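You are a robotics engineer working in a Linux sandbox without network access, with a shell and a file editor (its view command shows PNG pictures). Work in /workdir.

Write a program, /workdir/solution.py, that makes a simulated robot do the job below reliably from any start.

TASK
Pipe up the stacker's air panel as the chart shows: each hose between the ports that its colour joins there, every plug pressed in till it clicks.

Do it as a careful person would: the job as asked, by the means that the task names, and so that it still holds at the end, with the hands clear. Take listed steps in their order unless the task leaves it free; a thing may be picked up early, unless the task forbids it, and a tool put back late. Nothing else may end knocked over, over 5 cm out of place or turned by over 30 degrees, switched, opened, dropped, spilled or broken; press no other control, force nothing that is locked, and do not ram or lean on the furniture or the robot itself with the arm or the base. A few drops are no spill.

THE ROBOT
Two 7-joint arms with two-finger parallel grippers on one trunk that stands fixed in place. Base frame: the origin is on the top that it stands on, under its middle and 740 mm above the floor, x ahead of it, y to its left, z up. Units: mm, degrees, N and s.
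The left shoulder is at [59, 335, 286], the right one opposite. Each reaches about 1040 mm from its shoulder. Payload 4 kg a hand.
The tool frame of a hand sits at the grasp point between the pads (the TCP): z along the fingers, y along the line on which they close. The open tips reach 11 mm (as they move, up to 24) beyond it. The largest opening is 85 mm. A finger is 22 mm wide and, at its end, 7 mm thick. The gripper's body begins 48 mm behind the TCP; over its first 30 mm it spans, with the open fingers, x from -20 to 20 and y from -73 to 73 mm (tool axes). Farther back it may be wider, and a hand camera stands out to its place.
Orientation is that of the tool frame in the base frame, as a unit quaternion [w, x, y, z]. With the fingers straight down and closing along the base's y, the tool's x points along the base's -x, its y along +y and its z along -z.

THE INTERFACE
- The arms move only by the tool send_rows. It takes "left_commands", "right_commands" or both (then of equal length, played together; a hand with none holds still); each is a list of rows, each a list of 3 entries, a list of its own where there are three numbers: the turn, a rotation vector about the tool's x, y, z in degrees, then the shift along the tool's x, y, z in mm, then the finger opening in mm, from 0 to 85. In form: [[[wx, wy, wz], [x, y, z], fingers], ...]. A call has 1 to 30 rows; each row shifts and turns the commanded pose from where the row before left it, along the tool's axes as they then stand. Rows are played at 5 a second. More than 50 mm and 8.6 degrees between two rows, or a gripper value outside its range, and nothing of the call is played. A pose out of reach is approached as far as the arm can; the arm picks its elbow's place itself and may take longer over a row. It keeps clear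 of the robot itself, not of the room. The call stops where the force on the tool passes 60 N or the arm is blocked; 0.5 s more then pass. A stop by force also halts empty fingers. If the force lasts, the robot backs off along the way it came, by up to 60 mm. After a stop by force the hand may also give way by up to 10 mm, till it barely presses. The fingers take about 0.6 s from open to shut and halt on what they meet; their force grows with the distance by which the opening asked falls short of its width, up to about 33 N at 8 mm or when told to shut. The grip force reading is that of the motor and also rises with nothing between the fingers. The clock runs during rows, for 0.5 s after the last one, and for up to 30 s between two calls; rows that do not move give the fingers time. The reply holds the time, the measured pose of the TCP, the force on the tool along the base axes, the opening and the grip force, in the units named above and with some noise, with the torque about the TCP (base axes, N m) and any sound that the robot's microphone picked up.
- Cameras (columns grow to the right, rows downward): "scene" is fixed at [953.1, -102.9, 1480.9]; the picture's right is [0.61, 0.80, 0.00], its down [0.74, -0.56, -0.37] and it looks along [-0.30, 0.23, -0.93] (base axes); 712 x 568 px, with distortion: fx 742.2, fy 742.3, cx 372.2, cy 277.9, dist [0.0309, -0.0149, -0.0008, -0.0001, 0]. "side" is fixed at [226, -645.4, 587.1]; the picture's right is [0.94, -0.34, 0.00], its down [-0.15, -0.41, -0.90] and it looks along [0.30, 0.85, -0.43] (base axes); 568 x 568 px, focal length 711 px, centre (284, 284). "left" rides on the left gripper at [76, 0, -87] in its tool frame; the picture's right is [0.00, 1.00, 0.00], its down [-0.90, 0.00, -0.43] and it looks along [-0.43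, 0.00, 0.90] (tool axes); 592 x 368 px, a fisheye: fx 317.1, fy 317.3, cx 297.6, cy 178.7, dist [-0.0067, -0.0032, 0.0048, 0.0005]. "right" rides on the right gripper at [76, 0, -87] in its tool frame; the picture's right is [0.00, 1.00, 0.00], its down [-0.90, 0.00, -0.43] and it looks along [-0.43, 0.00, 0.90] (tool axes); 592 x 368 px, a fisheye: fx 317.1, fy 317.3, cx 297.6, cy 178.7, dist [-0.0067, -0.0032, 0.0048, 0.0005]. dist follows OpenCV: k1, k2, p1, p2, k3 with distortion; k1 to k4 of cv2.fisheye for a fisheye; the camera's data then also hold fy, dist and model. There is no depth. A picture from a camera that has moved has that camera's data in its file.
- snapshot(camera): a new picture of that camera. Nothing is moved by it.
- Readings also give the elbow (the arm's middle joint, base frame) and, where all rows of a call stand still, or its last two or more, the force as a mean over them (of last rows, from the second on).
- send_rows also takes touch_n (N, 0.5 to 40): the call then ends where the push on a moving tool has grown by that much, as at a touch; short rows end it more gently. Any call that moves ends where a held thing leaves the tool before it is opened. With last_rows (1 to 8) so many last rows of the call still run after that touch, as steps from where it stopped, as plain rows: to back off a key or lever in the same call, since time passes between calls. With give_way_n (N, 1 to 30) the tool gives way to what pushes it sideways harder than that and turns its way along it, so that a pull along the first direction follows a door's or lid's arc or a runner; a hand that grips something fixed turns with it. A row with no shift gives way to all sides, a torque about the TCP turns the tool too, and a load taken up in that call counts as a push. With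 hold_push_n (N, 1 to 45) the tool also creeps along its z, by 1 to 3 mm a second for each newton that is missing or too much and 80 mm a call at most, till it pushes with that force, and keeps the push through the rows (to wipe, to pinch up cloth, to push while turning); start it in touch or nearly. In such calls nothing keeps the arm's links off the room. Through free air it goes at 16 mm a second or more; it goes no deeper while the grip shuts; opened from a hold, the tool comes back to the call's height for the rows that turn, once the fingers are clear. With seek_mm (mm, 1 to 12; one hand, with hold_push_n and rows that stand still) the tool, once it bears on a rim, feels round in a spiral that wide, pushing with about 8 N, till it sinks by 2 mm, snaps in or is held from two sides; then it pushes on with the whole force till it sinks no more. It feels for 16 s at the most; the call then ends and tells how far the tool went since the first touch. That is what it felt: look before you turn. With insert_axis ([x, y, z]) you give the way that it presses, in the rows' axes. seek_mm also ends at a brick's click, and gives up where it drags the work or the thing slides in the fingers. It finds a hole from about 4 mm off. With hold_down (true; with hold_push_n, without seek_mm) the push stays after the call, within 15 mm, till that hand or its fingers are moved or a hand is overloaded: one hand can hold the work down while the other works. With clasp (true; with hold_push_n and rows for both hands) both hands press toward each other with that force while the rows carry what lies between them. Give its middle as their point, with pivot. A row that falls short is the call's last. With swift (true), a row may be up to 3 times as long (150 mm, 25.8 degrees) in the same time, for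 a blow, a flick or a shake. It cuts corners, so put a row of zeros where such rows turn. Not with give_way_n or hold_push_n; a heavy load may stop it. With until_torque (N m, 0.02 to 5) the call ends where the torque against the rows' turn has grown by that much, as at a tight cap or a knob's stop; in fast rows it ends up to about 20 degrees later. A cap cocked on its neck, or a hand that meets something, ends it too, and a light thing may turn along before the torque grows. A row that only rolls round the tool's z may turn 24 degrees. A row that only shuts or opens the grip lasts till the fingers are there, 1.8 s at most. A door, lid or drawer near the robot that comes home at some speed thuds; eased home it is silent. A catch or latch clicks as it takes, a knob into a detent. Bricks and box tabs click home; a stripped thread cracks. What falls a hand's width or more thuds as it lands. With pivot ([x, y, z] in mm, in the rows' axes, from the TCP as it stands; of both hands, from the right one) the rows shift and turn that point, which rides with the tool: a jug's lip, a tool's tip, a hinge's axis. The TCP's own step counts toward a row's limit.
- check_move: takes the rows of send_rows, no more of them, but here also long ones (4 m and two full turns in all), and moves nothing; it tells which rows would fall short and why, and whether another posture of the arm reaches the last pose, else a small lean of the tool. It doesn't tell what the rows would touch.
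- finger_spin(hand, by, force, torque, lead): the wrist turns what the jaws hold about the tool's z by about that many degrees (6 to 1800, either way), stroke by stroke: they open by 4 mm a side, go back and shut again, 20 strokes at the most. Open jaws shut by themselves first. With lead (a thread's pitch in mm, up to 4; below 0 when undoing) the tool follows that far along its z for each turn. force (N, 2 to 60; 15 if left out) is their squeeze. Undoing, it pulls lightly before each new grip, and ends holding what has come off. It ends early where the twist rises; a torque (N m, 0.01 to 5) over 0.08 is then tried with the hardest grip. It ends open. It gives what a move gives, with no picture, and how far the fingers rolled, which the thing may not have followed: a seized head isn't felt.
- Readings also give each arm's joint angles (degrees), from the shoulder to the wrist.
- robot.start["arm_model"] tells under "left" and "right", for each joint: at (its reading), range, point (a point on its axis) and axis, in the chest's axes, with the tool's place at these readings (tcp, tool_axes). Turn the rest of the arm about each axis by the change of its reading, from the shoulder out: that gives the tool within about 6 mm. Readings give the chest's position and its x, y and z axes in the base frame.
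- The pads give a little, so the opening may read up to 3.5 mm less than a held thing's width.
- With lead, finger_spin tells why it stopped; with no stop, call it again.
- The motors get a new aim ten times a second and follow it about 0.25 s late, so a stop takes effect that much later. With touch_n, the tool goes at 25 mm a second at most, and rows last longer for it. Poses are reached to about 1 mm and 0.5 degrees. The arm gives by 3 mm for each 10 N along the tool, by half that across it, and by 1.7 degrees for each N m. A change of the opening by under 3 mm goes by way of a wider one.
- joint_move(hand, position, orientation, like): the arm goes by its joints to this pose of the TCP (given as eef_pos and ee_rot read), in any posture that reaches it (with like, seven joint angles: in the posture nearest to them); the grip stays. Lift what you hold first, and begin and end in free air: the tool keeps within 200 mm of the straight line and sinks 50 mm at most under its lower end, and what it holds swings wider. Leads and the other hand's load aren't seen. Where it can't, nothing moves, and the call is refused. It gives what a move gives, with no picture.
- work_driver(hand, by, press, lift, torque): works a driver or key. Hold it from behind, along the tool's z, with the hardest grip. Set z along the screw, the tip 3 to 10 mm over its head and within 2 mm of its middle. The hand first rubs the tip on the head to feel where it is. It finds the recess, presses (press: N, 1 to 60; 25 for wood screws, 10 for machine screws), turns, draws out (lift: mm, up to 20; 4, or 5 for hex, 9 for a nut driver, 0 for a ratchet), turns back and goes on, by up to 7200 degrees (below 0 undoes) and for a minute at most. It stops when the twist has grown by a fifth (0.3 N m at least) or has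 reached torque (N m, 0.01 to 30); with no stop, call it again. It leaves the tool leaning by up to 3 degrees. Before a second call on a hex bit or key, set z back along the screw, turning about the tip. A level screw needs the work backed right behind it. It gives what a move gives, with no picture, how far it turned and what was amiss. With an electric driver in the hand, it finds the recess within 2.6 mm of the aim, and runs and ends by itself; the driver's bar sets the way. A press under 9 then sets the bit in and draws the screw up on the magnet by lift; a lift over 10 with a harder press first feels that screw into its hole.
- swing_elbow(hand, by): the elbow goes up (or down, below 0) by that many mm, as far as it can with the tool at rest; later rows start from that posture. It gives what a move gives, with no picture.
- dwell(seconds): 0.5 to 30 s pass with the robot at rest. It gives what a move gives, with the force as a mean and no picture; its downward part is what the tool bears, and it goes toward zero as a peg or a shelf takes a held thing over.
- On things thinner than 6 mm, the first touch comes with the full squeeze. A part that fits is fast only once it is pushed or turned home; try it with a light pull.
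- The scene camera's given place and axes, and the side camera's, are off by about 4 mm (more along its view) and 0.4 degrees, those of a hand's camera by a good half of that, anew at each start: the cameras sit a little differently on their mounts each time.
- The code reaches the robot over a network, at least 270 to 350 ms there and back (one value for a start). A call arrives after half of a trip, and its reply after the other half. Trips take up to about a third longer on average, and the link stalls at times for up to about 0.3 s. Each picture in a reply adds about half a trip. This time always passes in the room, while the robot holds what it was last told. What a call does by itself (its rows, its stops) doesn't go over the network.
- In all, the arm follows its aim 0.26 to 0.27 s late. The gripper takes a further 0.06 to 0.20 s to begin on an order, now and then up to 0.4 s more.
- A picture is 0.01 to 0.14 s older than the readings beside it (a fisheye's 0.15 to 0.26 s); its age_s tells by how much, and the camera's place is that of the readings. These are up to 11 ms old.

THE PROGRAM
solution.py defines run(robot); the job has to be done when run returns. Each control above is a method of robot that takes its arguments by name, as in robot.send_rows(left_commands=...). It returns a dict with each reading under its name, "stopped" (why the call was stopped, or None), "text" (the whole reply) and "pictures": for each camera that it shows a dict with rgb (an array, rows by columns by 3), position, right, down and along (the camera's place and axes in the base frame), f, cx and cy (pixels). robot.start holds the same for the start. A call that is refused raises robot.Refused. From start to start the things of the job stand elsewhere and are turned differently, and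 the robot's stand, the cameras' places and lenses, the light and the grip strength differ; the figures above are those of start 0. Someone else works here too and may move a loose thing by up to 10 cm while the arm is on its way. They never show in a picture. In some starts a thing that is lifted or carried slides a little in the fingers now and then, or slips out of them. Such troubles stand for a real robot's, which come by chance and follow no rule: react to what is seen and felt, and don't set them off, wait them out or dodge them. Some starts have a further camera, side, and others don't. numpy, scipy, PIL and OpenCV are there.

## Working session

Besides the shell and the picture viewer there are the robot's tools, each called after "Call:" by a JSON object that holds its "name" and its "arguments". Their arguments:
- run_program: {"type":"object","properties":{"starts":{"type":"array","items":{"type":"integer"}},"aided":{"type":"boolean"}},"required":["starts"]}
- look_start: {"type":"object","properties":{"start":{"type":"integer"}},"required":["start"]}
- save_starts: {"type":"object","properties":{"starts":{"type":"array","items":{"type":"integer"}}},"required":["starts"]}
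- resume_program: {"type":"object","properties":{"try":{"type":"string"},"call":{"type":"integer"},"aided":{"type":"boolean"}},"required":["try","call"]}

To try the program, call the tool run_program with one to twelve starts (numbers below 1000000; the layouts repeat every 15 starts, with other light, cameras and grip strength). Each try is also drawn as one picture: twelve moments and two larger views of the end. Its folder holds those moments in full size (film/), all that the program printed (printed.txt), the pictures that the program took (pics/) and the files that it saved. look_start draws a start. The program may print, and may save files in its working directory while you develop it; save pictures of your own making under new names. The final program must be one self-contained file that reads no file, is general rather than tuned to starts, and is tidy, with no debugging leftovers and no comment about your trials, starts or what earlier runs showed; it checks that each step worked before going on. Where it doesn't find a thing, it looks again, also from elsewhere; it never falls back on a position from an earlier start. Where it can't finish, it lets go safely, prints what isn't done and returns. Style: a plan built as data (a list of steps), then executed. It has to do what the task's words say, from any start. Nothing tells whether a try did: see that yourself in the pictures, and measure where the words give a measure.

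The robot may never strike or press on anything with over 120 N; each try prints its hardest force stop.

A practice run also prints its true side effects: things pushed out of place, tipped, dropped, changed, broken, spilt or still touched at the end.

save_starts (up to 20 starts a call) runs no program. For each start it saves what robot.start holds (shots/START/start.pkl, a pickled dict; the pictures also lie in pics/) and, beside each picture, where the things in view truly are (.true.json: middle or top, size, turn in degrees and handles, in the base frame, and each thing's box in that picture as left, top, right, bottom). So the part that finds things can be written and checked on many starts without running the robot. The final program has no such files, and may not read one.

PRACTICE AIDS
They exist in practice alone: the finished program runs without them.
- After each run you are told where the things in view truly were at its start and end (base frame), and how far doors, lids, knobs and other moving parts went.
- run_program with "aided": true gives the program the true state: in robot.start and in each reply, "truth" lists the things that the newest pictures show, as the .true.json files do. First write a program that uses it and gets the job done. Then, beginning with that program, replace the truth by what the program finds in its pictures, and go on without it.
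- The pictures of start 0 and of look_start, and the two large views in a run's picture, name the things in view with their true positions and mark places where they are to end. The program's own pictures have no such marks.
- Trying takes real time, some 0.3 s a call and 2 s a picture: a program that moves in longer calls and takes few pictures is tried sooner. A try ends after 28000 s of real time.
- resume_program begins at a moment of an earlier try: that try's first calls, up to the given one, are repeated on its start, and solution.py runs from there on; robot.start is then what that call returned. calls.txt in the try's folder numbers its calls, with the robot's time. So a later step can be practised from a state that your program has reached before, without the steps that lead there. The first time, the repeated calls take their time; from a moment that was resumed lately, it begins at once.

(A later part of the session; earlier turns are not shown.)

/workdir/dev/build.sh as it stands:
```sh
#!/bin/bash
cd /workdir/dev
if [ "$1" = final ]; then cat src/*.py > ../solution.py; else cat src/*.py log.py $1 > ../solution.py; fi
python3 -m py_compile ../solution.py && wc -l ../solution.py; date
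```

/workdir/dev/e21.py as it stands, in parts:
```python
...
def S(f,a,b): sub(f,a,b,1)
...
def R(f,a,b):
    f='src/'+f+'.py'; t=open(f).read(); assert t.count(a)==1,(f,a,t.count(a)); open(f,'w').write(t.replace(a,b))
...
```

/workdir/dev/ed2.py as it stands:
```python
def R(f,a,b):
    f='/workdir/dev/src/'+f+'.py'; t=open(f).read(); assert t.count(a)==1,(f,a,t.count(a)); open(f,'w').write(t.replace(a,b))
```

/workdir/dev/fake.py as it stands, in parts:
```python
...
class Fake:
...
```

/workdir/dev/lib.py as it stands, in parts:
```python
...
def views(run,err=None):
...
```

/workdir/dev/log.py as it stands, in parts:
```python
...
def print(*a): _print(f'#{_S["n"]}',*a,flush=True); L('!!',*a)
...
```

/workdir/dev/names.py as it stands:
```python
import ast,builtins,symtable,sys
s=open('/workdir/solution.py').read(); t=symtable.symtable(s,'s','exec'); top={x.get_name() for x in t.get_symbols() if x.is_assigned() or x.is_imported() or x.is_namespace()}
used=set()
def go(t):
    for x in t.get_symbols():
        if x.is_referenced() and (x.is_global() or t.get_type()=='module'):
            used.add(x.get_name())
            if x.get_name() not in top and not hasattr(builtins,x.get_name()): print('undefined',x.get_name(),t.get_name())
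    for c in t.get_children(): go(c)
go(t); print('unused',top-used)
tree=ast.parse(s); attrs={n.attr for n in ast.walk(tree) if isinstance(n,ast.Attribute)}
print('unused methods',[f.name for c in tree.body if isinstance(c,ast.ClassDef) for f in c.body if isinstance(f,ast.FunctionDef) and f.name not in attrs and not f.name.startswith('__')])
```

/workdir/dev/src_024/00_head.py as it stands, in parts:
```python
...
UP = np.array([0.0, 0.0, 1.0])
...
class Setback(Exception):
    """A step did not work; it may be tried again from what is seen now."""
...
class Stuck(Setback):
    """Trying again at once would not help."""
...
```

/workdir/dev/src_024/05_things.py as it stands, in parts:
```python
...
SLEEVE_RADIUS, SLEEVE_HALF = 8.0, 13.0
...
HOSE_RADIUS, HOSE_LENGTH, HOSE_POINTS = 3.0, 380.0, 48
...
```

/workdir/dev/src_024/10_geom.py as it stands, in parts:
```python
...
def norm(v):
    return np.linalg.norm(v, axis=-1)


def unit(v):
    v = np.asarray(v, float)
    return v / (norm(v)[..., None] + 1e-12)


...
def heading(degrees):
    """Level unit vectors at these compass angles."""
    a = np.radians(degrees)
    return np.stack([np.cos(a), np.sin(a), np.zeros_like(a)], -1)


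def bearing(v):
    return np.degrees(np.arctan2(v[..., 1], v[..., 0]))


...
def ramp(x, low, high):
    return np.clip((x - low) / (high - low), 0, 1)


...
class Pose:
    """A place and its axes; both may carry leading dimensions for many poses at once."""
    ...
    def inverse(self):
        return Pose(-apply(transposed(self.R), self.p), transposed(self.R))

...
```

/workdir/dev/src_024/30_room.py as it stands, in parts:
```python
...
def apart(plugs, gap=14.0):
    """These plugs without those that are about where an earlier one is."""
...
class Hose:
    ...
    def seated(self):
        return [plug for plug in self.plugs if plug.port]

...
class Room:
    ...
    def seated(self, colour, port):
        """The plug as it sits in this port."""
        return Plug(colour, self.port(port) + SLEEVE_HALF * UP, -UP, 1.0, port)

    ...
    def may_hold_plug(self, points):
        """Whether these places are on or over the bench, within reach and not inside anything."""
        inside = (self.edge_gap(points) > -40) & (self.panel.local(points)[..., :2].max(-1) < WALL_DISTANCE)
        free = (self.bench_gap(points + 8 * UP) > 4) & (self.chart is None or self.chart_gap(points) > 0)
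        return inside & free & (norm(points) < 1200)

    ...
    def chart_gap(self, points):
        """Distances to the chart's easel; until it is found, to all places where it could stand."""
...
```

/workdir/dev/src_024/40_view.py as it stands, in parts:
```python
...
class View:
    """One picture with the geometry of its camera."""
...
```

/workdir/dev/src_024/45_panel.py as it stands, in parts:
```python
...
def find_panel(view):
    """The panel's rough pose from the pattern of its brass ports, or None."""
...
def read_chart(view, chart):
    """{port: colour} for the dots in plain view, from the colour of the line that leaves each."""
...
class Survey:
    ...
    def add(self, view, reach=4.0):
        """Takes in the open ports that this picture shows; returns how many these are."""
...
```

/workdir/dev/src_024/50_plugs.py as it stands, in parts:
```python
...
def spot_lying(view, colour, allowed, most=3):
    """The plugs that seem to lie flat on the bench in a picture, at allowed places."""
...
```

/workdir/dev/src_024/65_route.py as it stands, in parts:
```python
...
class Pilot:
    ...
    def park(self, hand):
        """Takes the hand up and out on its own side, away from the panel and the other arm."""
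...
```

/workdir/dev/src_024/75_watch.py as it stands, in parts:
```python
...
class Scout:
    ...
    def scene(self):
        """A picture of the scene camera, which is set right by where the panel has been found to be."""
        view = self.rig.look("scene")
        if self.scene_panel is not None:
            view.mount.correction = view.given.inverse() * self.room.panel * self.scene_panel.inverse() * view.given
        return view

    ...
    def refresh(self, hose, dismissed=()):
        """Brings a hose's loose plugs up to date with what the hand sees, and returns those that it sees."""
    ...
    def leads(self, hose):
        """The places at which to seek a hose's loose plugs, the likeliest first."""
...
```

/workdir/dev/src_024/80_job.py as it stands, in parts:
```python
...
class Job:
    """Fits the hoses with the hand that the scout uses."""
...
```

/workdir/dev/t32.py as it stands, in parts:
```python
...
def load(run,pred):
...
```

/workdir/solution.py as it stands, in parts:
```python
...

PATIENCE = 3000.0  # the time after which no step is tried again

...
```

View /workdir/dev/m1.png

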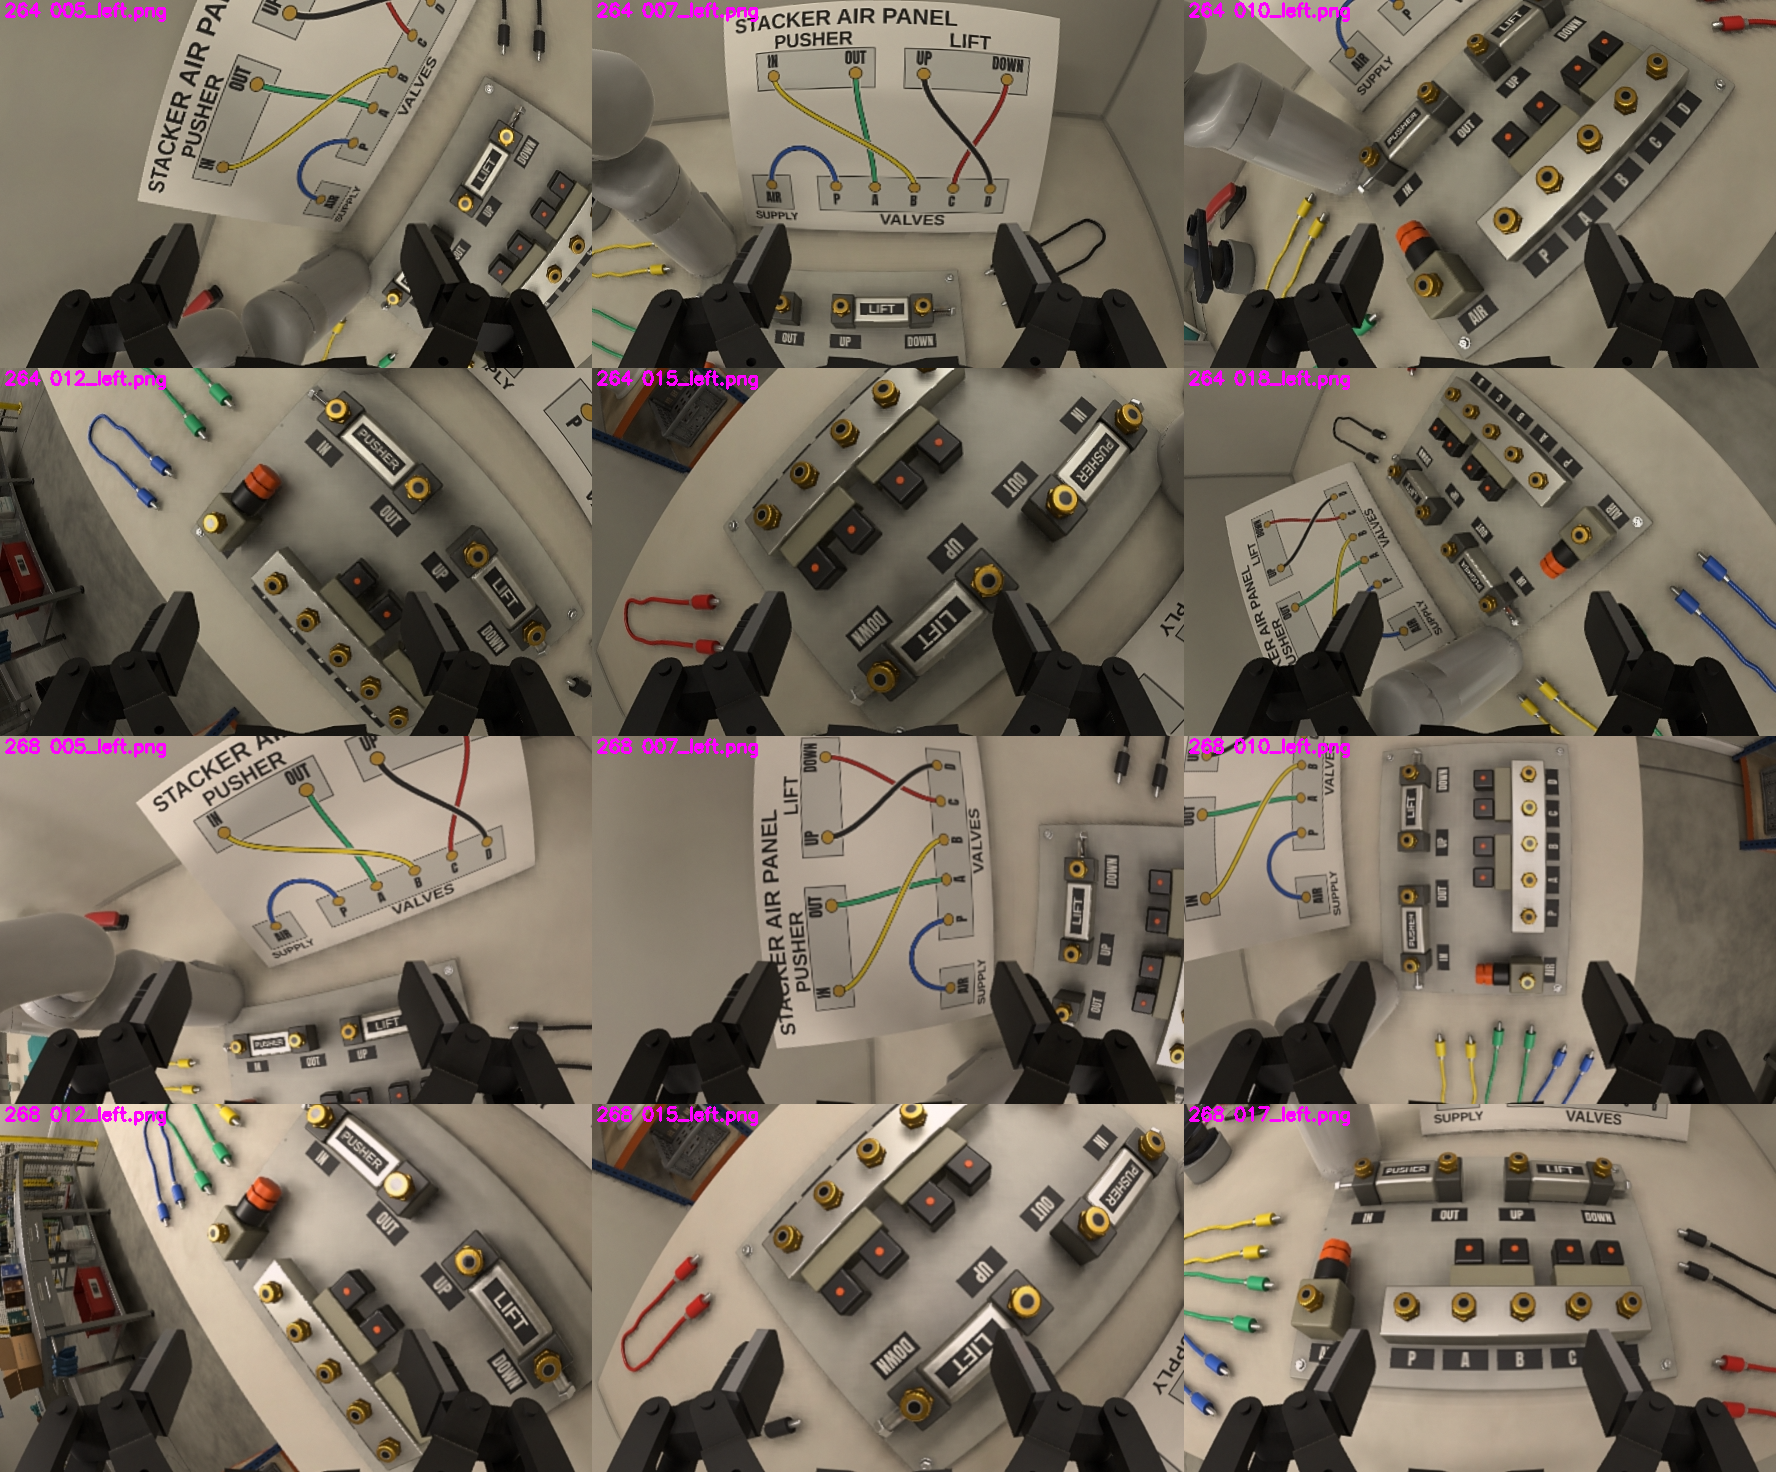

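```bash
cd /workdir/dev; export OMP_NUM_THREADS=1 OPENBLAS_NUM_THREADS=1
cat > t97.py <<'EOF'
from lib import *
from fake import Fake
EYE=Pose(np.array([76.,0,-87]),np.array([[0,1,0],unit(np.array([-.9,0,-.43])),unit(np.array([-.43,0,.9]))]).T)
def pic(f):
    d=json.load(open(f[:-3]+'json')); d['rgb']=cv2.imread(f)[...,::-1].copy(); return d
def hv(f,m):
    d=pic(f); cam=Pose(np.array(d['position']),np.array([d['right'],d['down'],d['along']]).T)
    return View(d,m,cam*EYE.inverse(),85.)
if __name__=='__main__':
  for s in (264,268,263,270,265):
    j=Job(Fake(s%15)); D=f'/workdir/runs/024_start{s}/pics/'
    p=j.room.panel=find_panel(View(pic(D+'001_scene.png'),j.rig.mounts['scene'])); print(s,'scene',p.p,bearing(p.R[:,0]).round(1))
    for f in sorted(glob.glob(D+'0[0-2]?_left.png'))[3:7]:
        v=hv(f,j.rig.mounts['left']); q=find_panel(v); n=j.scout.survey.add(v,7 if j.scout.survey.sightings else 14)
        print('  ',f[-12:],'hand',q and (q.p,bearing(q.R[:,0]).round(1)),'n',n,j.room.panel.p,bearing(j.room.panel.R[:,0]).round(2),j.rig.mounts['left'].error)
EOF
timeout 60 python3 t97.py; cat ../runs/024_start270/printed.txt | tail -3; grep -n "def links" -A16 src/20_arm.py; grep -n "def chart_gap" -A22 src/30_room.py; sed -n 60,135p src/65_route.py
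```

```text
264 scene [295.85 517.56   0.  ] 89.4
   010_left.png hand (array([295.26, 540.48,   0.  ]), np.float64(90.0)) n 0 [295.85 517.56   0.  ] 89.41 [0. 0. 0. 0. 0. 0.]
   012_left.png hand (array([285.12, 538.38,   0.  ]), np.float64(89.8)) n 0 [295.85 517.56   0.  ] 89.41 [0. 0. 0. 0. 0. 0.]
   015_left.png hand None n 0 [295.85 517.56   0.  ] 89.41 [0. 0. 0. 0. 0. 0.]
   018_left.png hand (array([295.57, 535.75,   0.  ]), np.float64(90.1)) n 0 [295.85 517.56   0.  ] 89.41 [0. 0. 0. 0. 0. 0.]
268 scene [306.08 541.3    0.  ] 89.9
   010_left.png hand (array([288.29, 539.77,   0.  ]), np.float64(90.0)) n 0 [306.08 541.3    0.  ] 89.92 [0. 0. 0. 0. 0. 0.]
   012_left.png hand (array([284.63, 539.36,   0.  ]), np.float64(89.6)) n 0 [306.08 541.3    0.  ] 89.92 [0. 0. 0. 0. 0. 0.]
   015_left.png hand (array([287.37, 540.44,   0.  ]), np.float64(90.0)) n 4 [303.5 541.4   0. ] 89.3 [-1.27 -1.66  1.81  1.2  -1.69 -0.42]
   017_left.png hand (array([285.12, 527.96,   0.  ]), np.float64(90.7)) n 0 [303.5 541.4   0. ] 89.3 [-1.27 -1.66  1.81  1.2  -1.69 -0.42]
263 scene [657.8  318.47   0.  ] 45.0
   010_left.png hand (array([649.24, 317.27,   0.  ]), np.float64(45.0)) n 7 [656.2  316.82   0.  ] 45.07 [-0.29  0.44 -3.08 -0.07  0.07  0.05]
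   012_left.png hand (array([651.37, 319.69,   0.  ]), np.float64(45.3)) n 7 [655.47 318.08   0.  ] 44.96 [ 0.2  -0.26 -3.42 -0.09  0.21  0.12]
   016_left.png hand None n 1 [655.47 318.08   0.  ] 44.96 [ 0.2  -0.26 -3.42 -0.09  0.21  0.12]
   019_left.png hand None n 0 [655.47 318.08   0.  ] 44.96 [ 0.2  -0.26 -3.42 -0.09  0.21  0.12]
270 scene [623.29 360.79   0.  ] 44.7
   010_left.png hand (array([619.54, 346.47,   0.  ]), np.float64(45.2)) n 5 [622.57 354.69   0.  ] 45.16 [-0.03 -0.02 -0.16 -0.03 -0.04  0.03]
   012_left.png hand None n 7 [622.4  354.97   0.  ] 45.08 [-0.18 -0.07  0.42  0.   -0.09  0.06]
   016_left.png hand None n 0 [622.4  354.97   0.  ] 45.08 [-0.18 -0.07  0.42  0.   -0.09  0.06]
   018_left.png hand None n 0 [622.4  354.97   0.  ] 45.08 [-0.18 -0.07  0.42  0.   -0.09  0.06]
265 scene [661.27 323.74   0.  ] 44.8
   010_left.png hand None n 1 [661.27 323.74   0.  ] 44.8 [0. 0. 0. 0. 0. 0.]
   013_left.png hand (array([656.34, 309.43,   0.  ]), np.float64(45.1)) n 6 [656.97 315.81   0.  ] 45.02 [-0.06  0.08 -0.31 -0.03  0.03  0.03]
   015_left.png hand None n 6 [656.19 318.4    0.  ] 45.03 [-1.22  1.72  0.99 -0.09  0.06  0.05]
   018_left.png hand (array([652.8, 326.3,   0. ]), np.float64(45.1)) n 4 [656.17 318.46   0.  ] 45.05 [-1.29  1.86  0.94 -0.07  0.07  0.03]
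Mishap: the left upper arm leant on something, up to 112 N
fit the black hose: the left arm was stopped on its way: stopped (left hand): the arm was blocked (upper arm on something outside); the commanded pose is now the measured one
All hoses are in.
69:    def links(self, q):
70-        """The centres of the spheres that cover the links, those for the upper arm's root, and the tool's pose."""
71-        places, axes, tool = self.chain(q)
72-        shoulder, elbow, wrist = places[..., 1, :], places[..., 3, :], places[..., 5, :]
73-        centres = [shoulder + s * (elbow - shoulder) for s in (0.45, 0.72, 1)]
74-        centres += [elbow + s * (wrist - elbow) for s in (0.28, 0.52, 0.76, 1)]
75-        root = self.shoulder + self.ROOT_PLACES @ np.stack([unit(elbow - shoulder), axes[..., 1, :]], -2)
76-        return np.stack(centres + [wrist + 50 * tool.R[..., 2]], -2), root, tool
77-
78-    def follow(self, q, goal, steps=3):
79-        """The joint angles nearest to q that reach the goal, and whether they do."""
80-        q = np.array(q, float)
81-        for step in range(steps + 1):
82-            places, axes, tool = self.chain(q)
83-            twist = 0.5 * np.cross(tool.R, goal.R, axis=-2).sum(-1)
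84-            miss = np.concatenate([goal.p - tool.p, 300 * twist], -1)
85-            if step == steps:
288:    def chart_gap(self, points):
289-        """Distances to the chart's easel; until it is found, to all places where it could stand."""
290-        if self.chart is not None:
291-            foot, half = self.chart, CHART_HALF_WIDTH
292-        else:
293-            foot, half = Pose(self.panel.points([0, 225, 0]), self.panel.R), 340
294-        x, y, z = np.moveaxis(foot.local(points), -1, 0)
295-        faces = np.stack([np.maximum(z * np.cos(CHART_SLOPE) - y * np.sin(CHART_SLOPE), z - CHART_HEIGHT),
296-                          np.abs(x) - half, y - CHART_DEPTH], -1)
297-        return norm(np.maximum(faces, 0)) + np.minimum(faces.max(-1), 0)
298-
299-    def far_gap(self, points):
300-        """Distances to the things that are to be given a wide berth."""
301-        gaps = [capsule_gap(points, *capsule) for capsule in self.robot]
302-        if self.panel is not None:
303-            gaps += [self.chart_gap(points), WALL_DISTANCE - self.panel.local(points)[..., :2].max(-1)]
304-        return np.min(gaps, 0)
305-
306-
                - spheres[:, 3])
        soft = np.maximum(self.cloud.cost(points, spheres[:, 3], 35), self.cloud.cost(links, Arm.LINK_RADII, 35))
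        soft += snag_cost(self.cloud.clearance(tool) - CLEAR - 6) + 0.4 * ramp(tool.R[..., 2, 2], -0.15, 0.2)
        return np.minimum(hard, gaps.min(-1)), soft + (0 if load is None else load(tool))

    def _rate(self, hand, routes, load):
        """The cost of routes from posture to posture; where the wrist bends over, the elbow may stray."""
        starts, legs = routes[:, :-1], np.diff(routes, axis=1)
        seconds = np.abs(legs).max(-1) / 19
        share = np.linspace(0, 1, int(np.clip(3 * seconds.max(), 8, 24)))[:, None]
        hard, soft = self._hazard(hand, starts[:, :, None] + share * legs[:, :, None], load)
        least = np.minimum(18, np.minimum(hard[:, 0, 0], hard[:, -1, -1]) - 3)
        cost = (1.3 + seconds * (1 + (8 * soft + 6 * shortfall(hard, 50)).mean(-1))).sum(-1) + 10 * soft.max((1, 2))
        bent_over = starts[..., 5] * routes[:, 1:, 5] < 0
        straight = starts + (np.abs(starts[..., 5]) / np.maximum(np.abs(legs[..., 5]), 1) * bent_over)[..., None] * legs
        places, _, tools = self.rig.arms[hand].chain(straight)
        straying = (2 + 12 * ramp(norm(places[..., 3, :2]), 270, 200)
                    + 25 * Arm.locked(straight) + 6 * ramp(tools.p[..., 2], 300, 150))
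        return cost + (bent_over * straying).sum(-1) + BLOCKED * (hard.min((1, 2)) < least)

    def _detours(self, hand, start, end):
        """Sets of routes that go up and over, and then ever wider at random."""
        arm = self.rig.arms[hand]
        share, lift = grid([0, 0.25, 0.5, 0.75, 1], [50, 110, 180, 260])
        via = start + share[:, None] * (end - start)
        tools = arm.chain(via)[2]
        inward = unit((arm.shoulder - tools.p) * [1, 1, 0]) * ramp(norm(tools.p - arm.shoulder), 600, 900)[:, None]
        for part in (0.35, 0.7, 1.0):
            via = arm.follow(via, tools.shifted(part * lift[:, None] * (UP + 0.6 * inward)))[0]
        yield via[:, None]
        first, second = grid(np.arange(8), np.arange(12, 20))
        yield np.stack([via[first], via[second]], 1)
        for stops, spread in ((1, 15), (2, 15), (2, 30), (3, 35)):
            shares = np.sort(RNG.beta(*[(2, 0.6, 0.8)[stops - 1]] * 2, (40, stops)), axis=1)[..., None]
            scatter = spread * RNG.standard_normal((40, stops, 7)) * [0.5, 0.3, 0.5, 0.6, 1, 1, 1]
            via = start + shares * (end - start) + scatter
            via[..., 1] -= np.sign(via[..., 1]) * RNG.uniform(5, 35, (40, 1))
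            yield via

    def route(self, hand, start, end, load=None):
        """The cheapest way found between two postures: its cost and the postures to pass."""
        arm = self.rig.arms[hand]
        best = np.array([start, end])
        best_cost = self._rate(hand, best[None], load)[0]
        for effort, via in enumerate(self._detours(hand, start, end)):
            if best_cost < np.abs(end - start).max() / 19 + 5 + 3 * effort:
                break
            via = np.clip(via, np.maximum(arm.low + 6, [-999, -999, -999, 22, -999, -999, -999]), arm.high - 6)
            via[..., 5] = np.copysign(np.maximum(np.abs(via[..., 5]), 12), via[..., 5])
            routes = np.concatenate([np.tile(start, (len(via), 1, 1)), via, np.tile(end, (len(via), 1, 1))], 1)
            costs = self._rate(hand, routes, load)
            if costs.min() < best_cost:
                best, best_cost = routes[costs.argmin()], costs.min()
        return best_cost, best

    def _legs(self, hand, start, end):
        """Splits a move by the joints into parts in which the tool strays little and no joint turns very far."""
        places = self.rig.arms[hand].chain(line(start, end, 15))[2].p
        strays = capsule_gap(places, places[0], places[-1] + 1e-3, 0).max()
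        sinks = min(places[0, 2], places[-1, 2]) - places[:, 2].min()
        if strays < 150 and sinks < 35 and np.abs(end - start).max() < 135:
            return [end]
        middle = Arm.between(start, end)
        return self._legs(hand, start, middle) + self._legs(hand, middle, end)

    def travel_time(self, hand, q):
        now = self.rig.joints(hand)
        return np.abs(q - now).max(-1) / 19 + 2 * (q[..., 5] * now[5] < 0)

    def _choose(self, hand, postures, costs, load):
        """The index of the posture for which its own cost and that of the way there are least, and that way."""
        start = self.rig.joints(hand)
        floor = costs + self.travel_time(hand, postures)
        index = np.argsort(floor)[:min(24, np.sum(costs < BLOCKED))]
        if not len(index):
            raise Unreachable(f"the {hand} arm can't get there")
```

View /workdir/runs/024_start270/film.png

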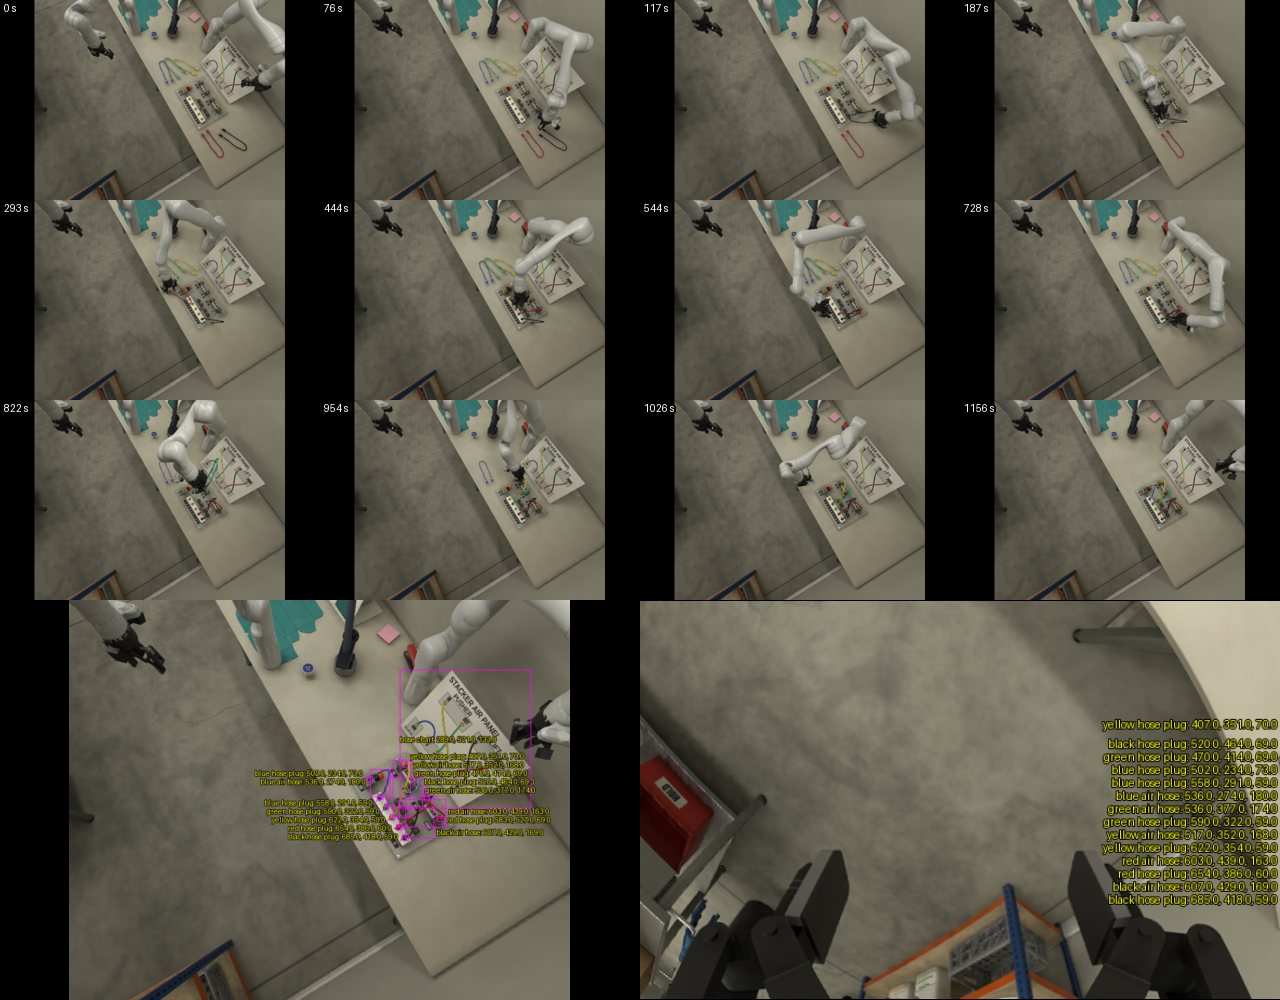

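```bash
cd /workdir/dev; export OMP_NUM_THREADS=1 OPENBLAS_NUM_THREADS=1
cat > e24.py <<'EOF'
from ed2 import R
R('75_watch', '''        for attempt in range(7):
            shift, distance =''', '''        for attempt in range(9):
            shift, distance =''')
R('75_watch', '''                count += self.survey.add(taken[-1], 7 if count else 14) >= 2
''', '''                if self.survey.sightings or self.place_panel(taken[-1]) or attempt >= 4:
                    count += self.survey.add(taken[-1], 7 if count else 14) >= 2
''')
R('75_watch', '''    def survey_ports(self):''', '''    def place_panel(self, view):
        """Puts the panel where a close picture shows the whole pattern of its ports; tells whether it does."""
        panel = find_panel(view)
        if panel is None or norm(panel.p - self.room.panel.p) > 60:
            return False
        self.room.panel = panel
        return True

    def survey_ports(self):''')
R('20_arm', 'ROOT_RADIUS = 53.0', 'ROOT_RADIUS = 56.0')
R('65_route', '8 + 3 * (self.room.chart_gap(root)', '8 + 1.5 * (self.room.chart_gap(root)')
R('75_watch', '''        self.chart_sight = None ''', '''        self.fallen = set()      # the colours of hoses whose loose plug wasn't found under their arch
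        self.chart_sight = None ''')
R('75_watch', '''        def allowed(points):
            free = [norm(points - plug.middle) > 18 for plug in [*hose.seated, *dismissed]]
            near = [norm(points - plug.middle) < 0.8 * HOSE_LENGTH for plug in hose.seated]
''', '''        standing = hose.colour not in self.fallen

        def allowed(points):
            free = [norm(points - plug.middle) > 18 for plug in [*hose.seated, *dismissed]]
            near = [norm(points - plug.middle) < (0.8 if standing else 1.2) * HOSE_LENGTH for plug in hose.seated]
''')
R('75_watch', 'plug.match *= 1 - 0.35 * ramp(', 'plug.match *= 1 - 0.35 * standing * ramp(')
R('75_watch', '''            anchor = hose.seated[0].middle
            for first in (0, 45):''', '''            anchor = hose.seated[0].middle
            if hose.colour in self.fallen:
                self.pilot.park(self.hand)
                plugs = apart(spot_lying(self.scene(), hose.colour, room.may_hold_plug, 4), 60)
                yield from [plug.middle for plug in plugs if 60 < norm(plug.middle - anchor) < 1.2 * HOSE_LENGTH][:3]
                places = anchor * [1, 1, 0] + 0.8 * HOSE_LENGTH * heading(np.arange(0, 360, 45)) + SLEEVE_RADIUS * UP
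                yield from places[room.may_hold_plug(places)]
            for first in (0, 45):''')
R('75_watch', '''        if not likely:
            raise Stuck(''', '''        if not likely and hose.seated and hose.colour not in self.fallen:
            self.fallen.add(hose.colour)
            raise Setback(f"the loose {hose.colour} plug isn't under the arch")
        if not likely:
            raise Stuck(''')
EOF
python3 e24.py; ./build.sh final; python3 names.py; awk 'length>120' src/*.py; grep -n "^HOSE_LENGTH" src/*.py
cat > t98.py <<'EOF'
from t97 import *
for s in range(260,272):
    j=Job(Fake(s%15)); D=f'/workdir/runs/024_start{s}/pics/'; S=j.scout
    j.room.panel=S.scene_panel=find_panel(View(pic(D+'001_scene.png'),j.rig.mounts['scene']))
    it=iter(sorted(glob.glob(D+'0[0-4]?_left.png'))[1:]); n=[0]
    def la(*a,**k):
        n[0]+=1; S.views.append(hv(next(it),j.rig.mounts['left'])); return S.views[-1]
    S.look_at=la; S.read_chart(); S.survey_ports()
    print(s,n,j.room.panel.p,bearing(j.room.panel.R[:,0]).round(2),[len(x[1]) for x in S.survey.sightings],j.room.chart.p)
    if s==265:
        h=j.room.hoses['black']; h.plugs=[j.room.seated('black','D')]; S.fallen.add('black'); j.pilot.park=lambda h:None
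        f=sorted(glob.glob(D+'*_scene.png'))[-1]; j.rig.robot.snapshot=lambda camera:{'pictures':{camera:pic(f)}}
        print(np.array(list(S.leads(h)))[:9].round().tolist())
        S.look=lambda:S.views[-1]; print([(p.middle,p.match) for p in S.refresh(h)])
EOF
timeout 50 python3 t98.py; timeout 80 python3 t70.py 0
```

```text
3084 ../solution.py
unused {'run'}
unused methods []
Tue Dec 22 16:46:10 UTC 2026Traceback (most recent call last):
  File "/workdir/dev/t98.py", line 8, in <module>
    S.look_at=la; S.read_chart(); S.survey_ports()
                  ~~~~~~~~~~~~^^
  File "/tmp/_all.py", line 2468, in read_chart
    room.claim(room.chart.points([[-CHART_HALF_WIDTH, 0, 0], [CHART_HALF_WIDTH, 0, 0]]))
    ~~~~~~~~~~^^^^^^^^^^^^^^^^^^^^^^^^^^^^^^^^^^^^^^^^^^^^^^^^^^^^^^^^^^^^^^^^^^^^^^^^^^
  File "/tmp/_all.py", line 602, in claim
    self.area = ConvexHull(np.concatenate(known + [np.reshape(points, (-1, 3))[:, :2]]))
                ~~~~~~~~~~^^^^^^^^^^^^^^^^^^^^^^^^^^^^^^^^^^^^^^^^^^^^^^^^^^^^^^^^^^^^^^
  File "scipy/spatial/_qhull.pyx", line 2492, in scipy.spatial._qhull.ConvexHull.__init__
  File "scipy/spatial/_qhull.pyx", line 356, in scipy.spatial._qhull._Qhull.__init__
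scipy.spatial._qhull.QhullError: QH6214 qhull input error: not enough points(2) to construct initial simplex (need 3)

While executing:  | qhull i Qt
Options selected for Qhull 2020.2.r 2020/08/31:
  run-id 1035843486  incidence  Qtriangulate  _pre-merge  _zero-centrum
  _maxoutside  0
```

View /workdir/runs/024_start265/film.png

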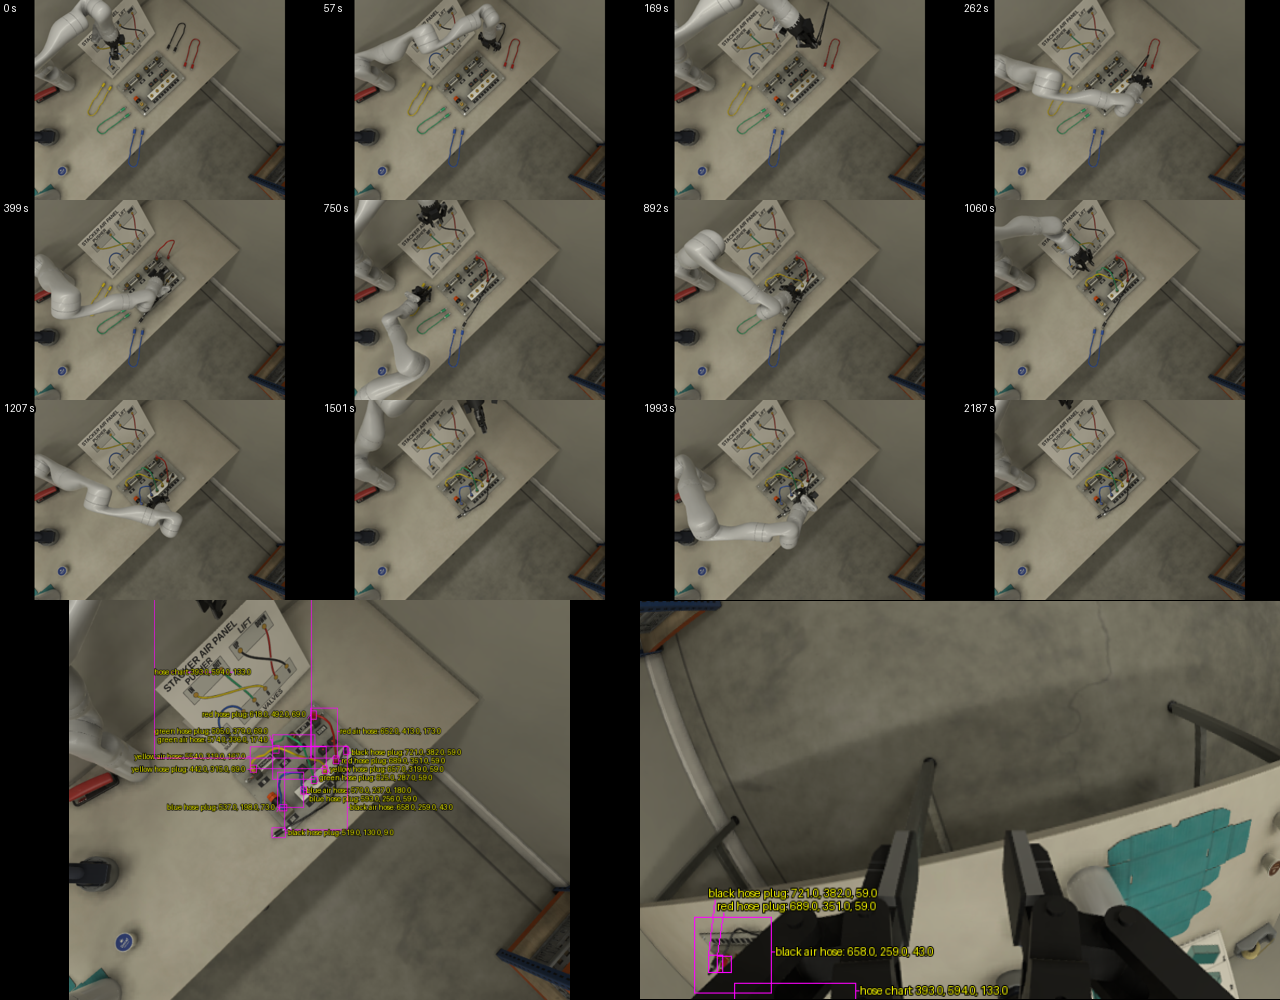

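```bash
cd /workdir/dev; export OMP_NUM_THREADS=1 OPENBLAS_NUM_THREADS=1
sed -i 's/S.look_at=la;/S.look_at=la; j.room.claim(j.room.panel.points([(x, y, 0) for x in PANEL_BLOCKS[0, :2] for y in PANEL_BLOCKS[0, 2:4]]));/' t98.py
timeout 40 python3 t98.py; grep -n "HOSE_LENGTH.*=" src/05*.py
for d in ../runs/02[0-4]_*; do echo $(basename $d) $(stat -c %y $d/printed.txt | cut -c12-19) $(stat -c %y $d/pics/000_scene.png | cut -c12-19) $(wc -l < $d/calls.txt); done | paste - - -
```

```text
260 [6] [657.86 319.28   0.  ] 45.03 [9, 5, 5] [419.19 551.45   0.  ]
261 [4] [657.8  318.16   0.  ] 44.95 [9, 6, 5] [527.19 548.79   0.  ]
262 [5] [621.02 283.41   0.  ] 45.09 [9, 5, 7] [468.33 512.36   0.  ]
263 [4] [655.73 318.77   0.  ] 45.07 [9, 7, 7] [505.51 567.22   0.  ]
264 [5] [289.84 541.08   0.  ] 90.1 [8, 10, 7] [ 20.14 598.89   0.  ]
265 [6] [656.18 318.47   0.  ] 45.05 [7, 6, 4] [466.41 534.97   0.  ]
[[715.0, 342.0, 8.0], [669.0, 295.0, 8.0], [935.0, 597.0, 8.0], [720.0, 686.0, 8.0], [416.0, 382.0, 8.0], [505.0, 167.0, 8.0], [720.0, 382.0, 62.0], [720.0, 382.0, 62.0], [720.0, 382.0, 62.0]]
[(array([734.3 , 579.34,   7.91]), np.float64(0.9843165963888167))]
266 [6] [622.15 354.     0.  ] 44.92 [2, 5, 6] [325.67 486.71   0.  ]
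267 [4] [657.41 317.88   0.  ] 45.13 [3, 5, 7] [446.51 514.33   0.  ]
268 [5] [288.84 539.06   0.  ] 90.02 [5, 9, 7] [  7.56 636.02   0.  ]
269 [6] [290.73 538.93   0.  ] 89.91 [9, 9, 8] [ -6.46 601.1    0.  ]
270 [4] [622.29 354.68   0.  ] 45.18 [2, 5, 7] [358.55 456.8    0.  ]
271 [5] [620.97 355.58   0.  ] 45.32 [7, 8, 3] [497.62 582.22   0.  ]
29:HOSE_RADIUS, HOSE_LENGTH, HOSE_POINTS = 3.0, 380.0, 48
020_start131 13:04:06 00:00:00 7	021_start131 13:08:51 00:00:00 18	022_start200 13:52:07 00:00:00 382
022_start201 13:49:36 00:00:00 358	022_start202 13:52:26 00:00:00 394	022_start203 13:48:58 00:00:00 336
022_start204 13:40:46 00:00:00 265	022_start205 13:49:31 00:00:00 366	022_start206 13:51:46 00:00:00 356
022_start207 13:45:32 00:00:00 311	022_start208 13:42:24 00:00:00 294	022_start209 13:56:18 00:00:00 449
022_start210 13:54:10 00:00:00 402	022_start211 13:44:12 00:00:00 292	023_start212 14:31:36 00:00:00 297
023_start213 14:36:59 00:00:00 356	023_start214 14:44:26 00:00:00 402	023_start225 14:36:03 00:00:00 319
023_start230 14:46:59 00:00:00 444	023_start233 14:43:04 00:00:00 383	023_start236 14:46:27 00:00:00 424
023_start239 14:45:12 00:00:00 414	023_start240 14:38:07 00:00:00 352	023_start248 14:39:55 00:00:00 357
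023_start251 14:47:46 00:00:00 445	023_start254 14:46:02 00:00:00 426	024_start260 15:47:31 00:00:00 445
024_start261 15:35:57 00:00:00 319	024_start262 15:37:23 00:00:00 350	024_start263 16:01:45 00:00:00 575
024_start264 15:05:23 00:00:00 48	024_start265 16:05:02 00:00:00 685	024_start266 15:48:38 00:00:00 429
024_start267 15:36:44 00:00:00 353	024_start268 16:39:29 00:00:00 1169	024_start269 15:35:23 00:00:00 322
024_start270 15:42:32 00:00:00 378	024_start271 15:34:27 00:00:00 303	
```

```bash
cd /workdir/dev; python3 - <<'EOF'
from ed2 import R
R('20_arm', 'ROOT_RADIUS = 56.0', 'ROOT_RADIUS = 55.0')
R('65_route', '8 + 1.5 * (self.room.chart_gap(root)', '8 + 2.5 * (self.room.chart_gap(root)')
R('80_job', '''        hose = self.room.hoses[colour]
        if self.rig.pops:''', '''        hose = self.room.hoses[colour]
        if self.overdue:
            raise Stuck("there is no time left")
        if self.rig.pops:''')
R('80_job', 'PATIENCE = 3000.0  # the time after which no step is tried again', 'PATIENCE = 3000.0  # the time after which no hose is begun and no step is tried again')
EOF
./build.sh final; cp ../solution.py solution_025.py; rm -rf src_025; cp -r src src_025
sed -i 's/^PATIENCE = 3000.0/PATIENCE = 1080.0/' ../solution.py; diff ../solution.py solution_025.py
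```

```text
3086 ../solution.py
2695c2695
< PATIENCE = 1080.0  # the time after which no hose is begun and no step is tried again
---
> PATIENCE = 3000.0  # the time after which no hose is begun and no step is tried again
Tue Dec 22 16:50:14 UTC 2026
```

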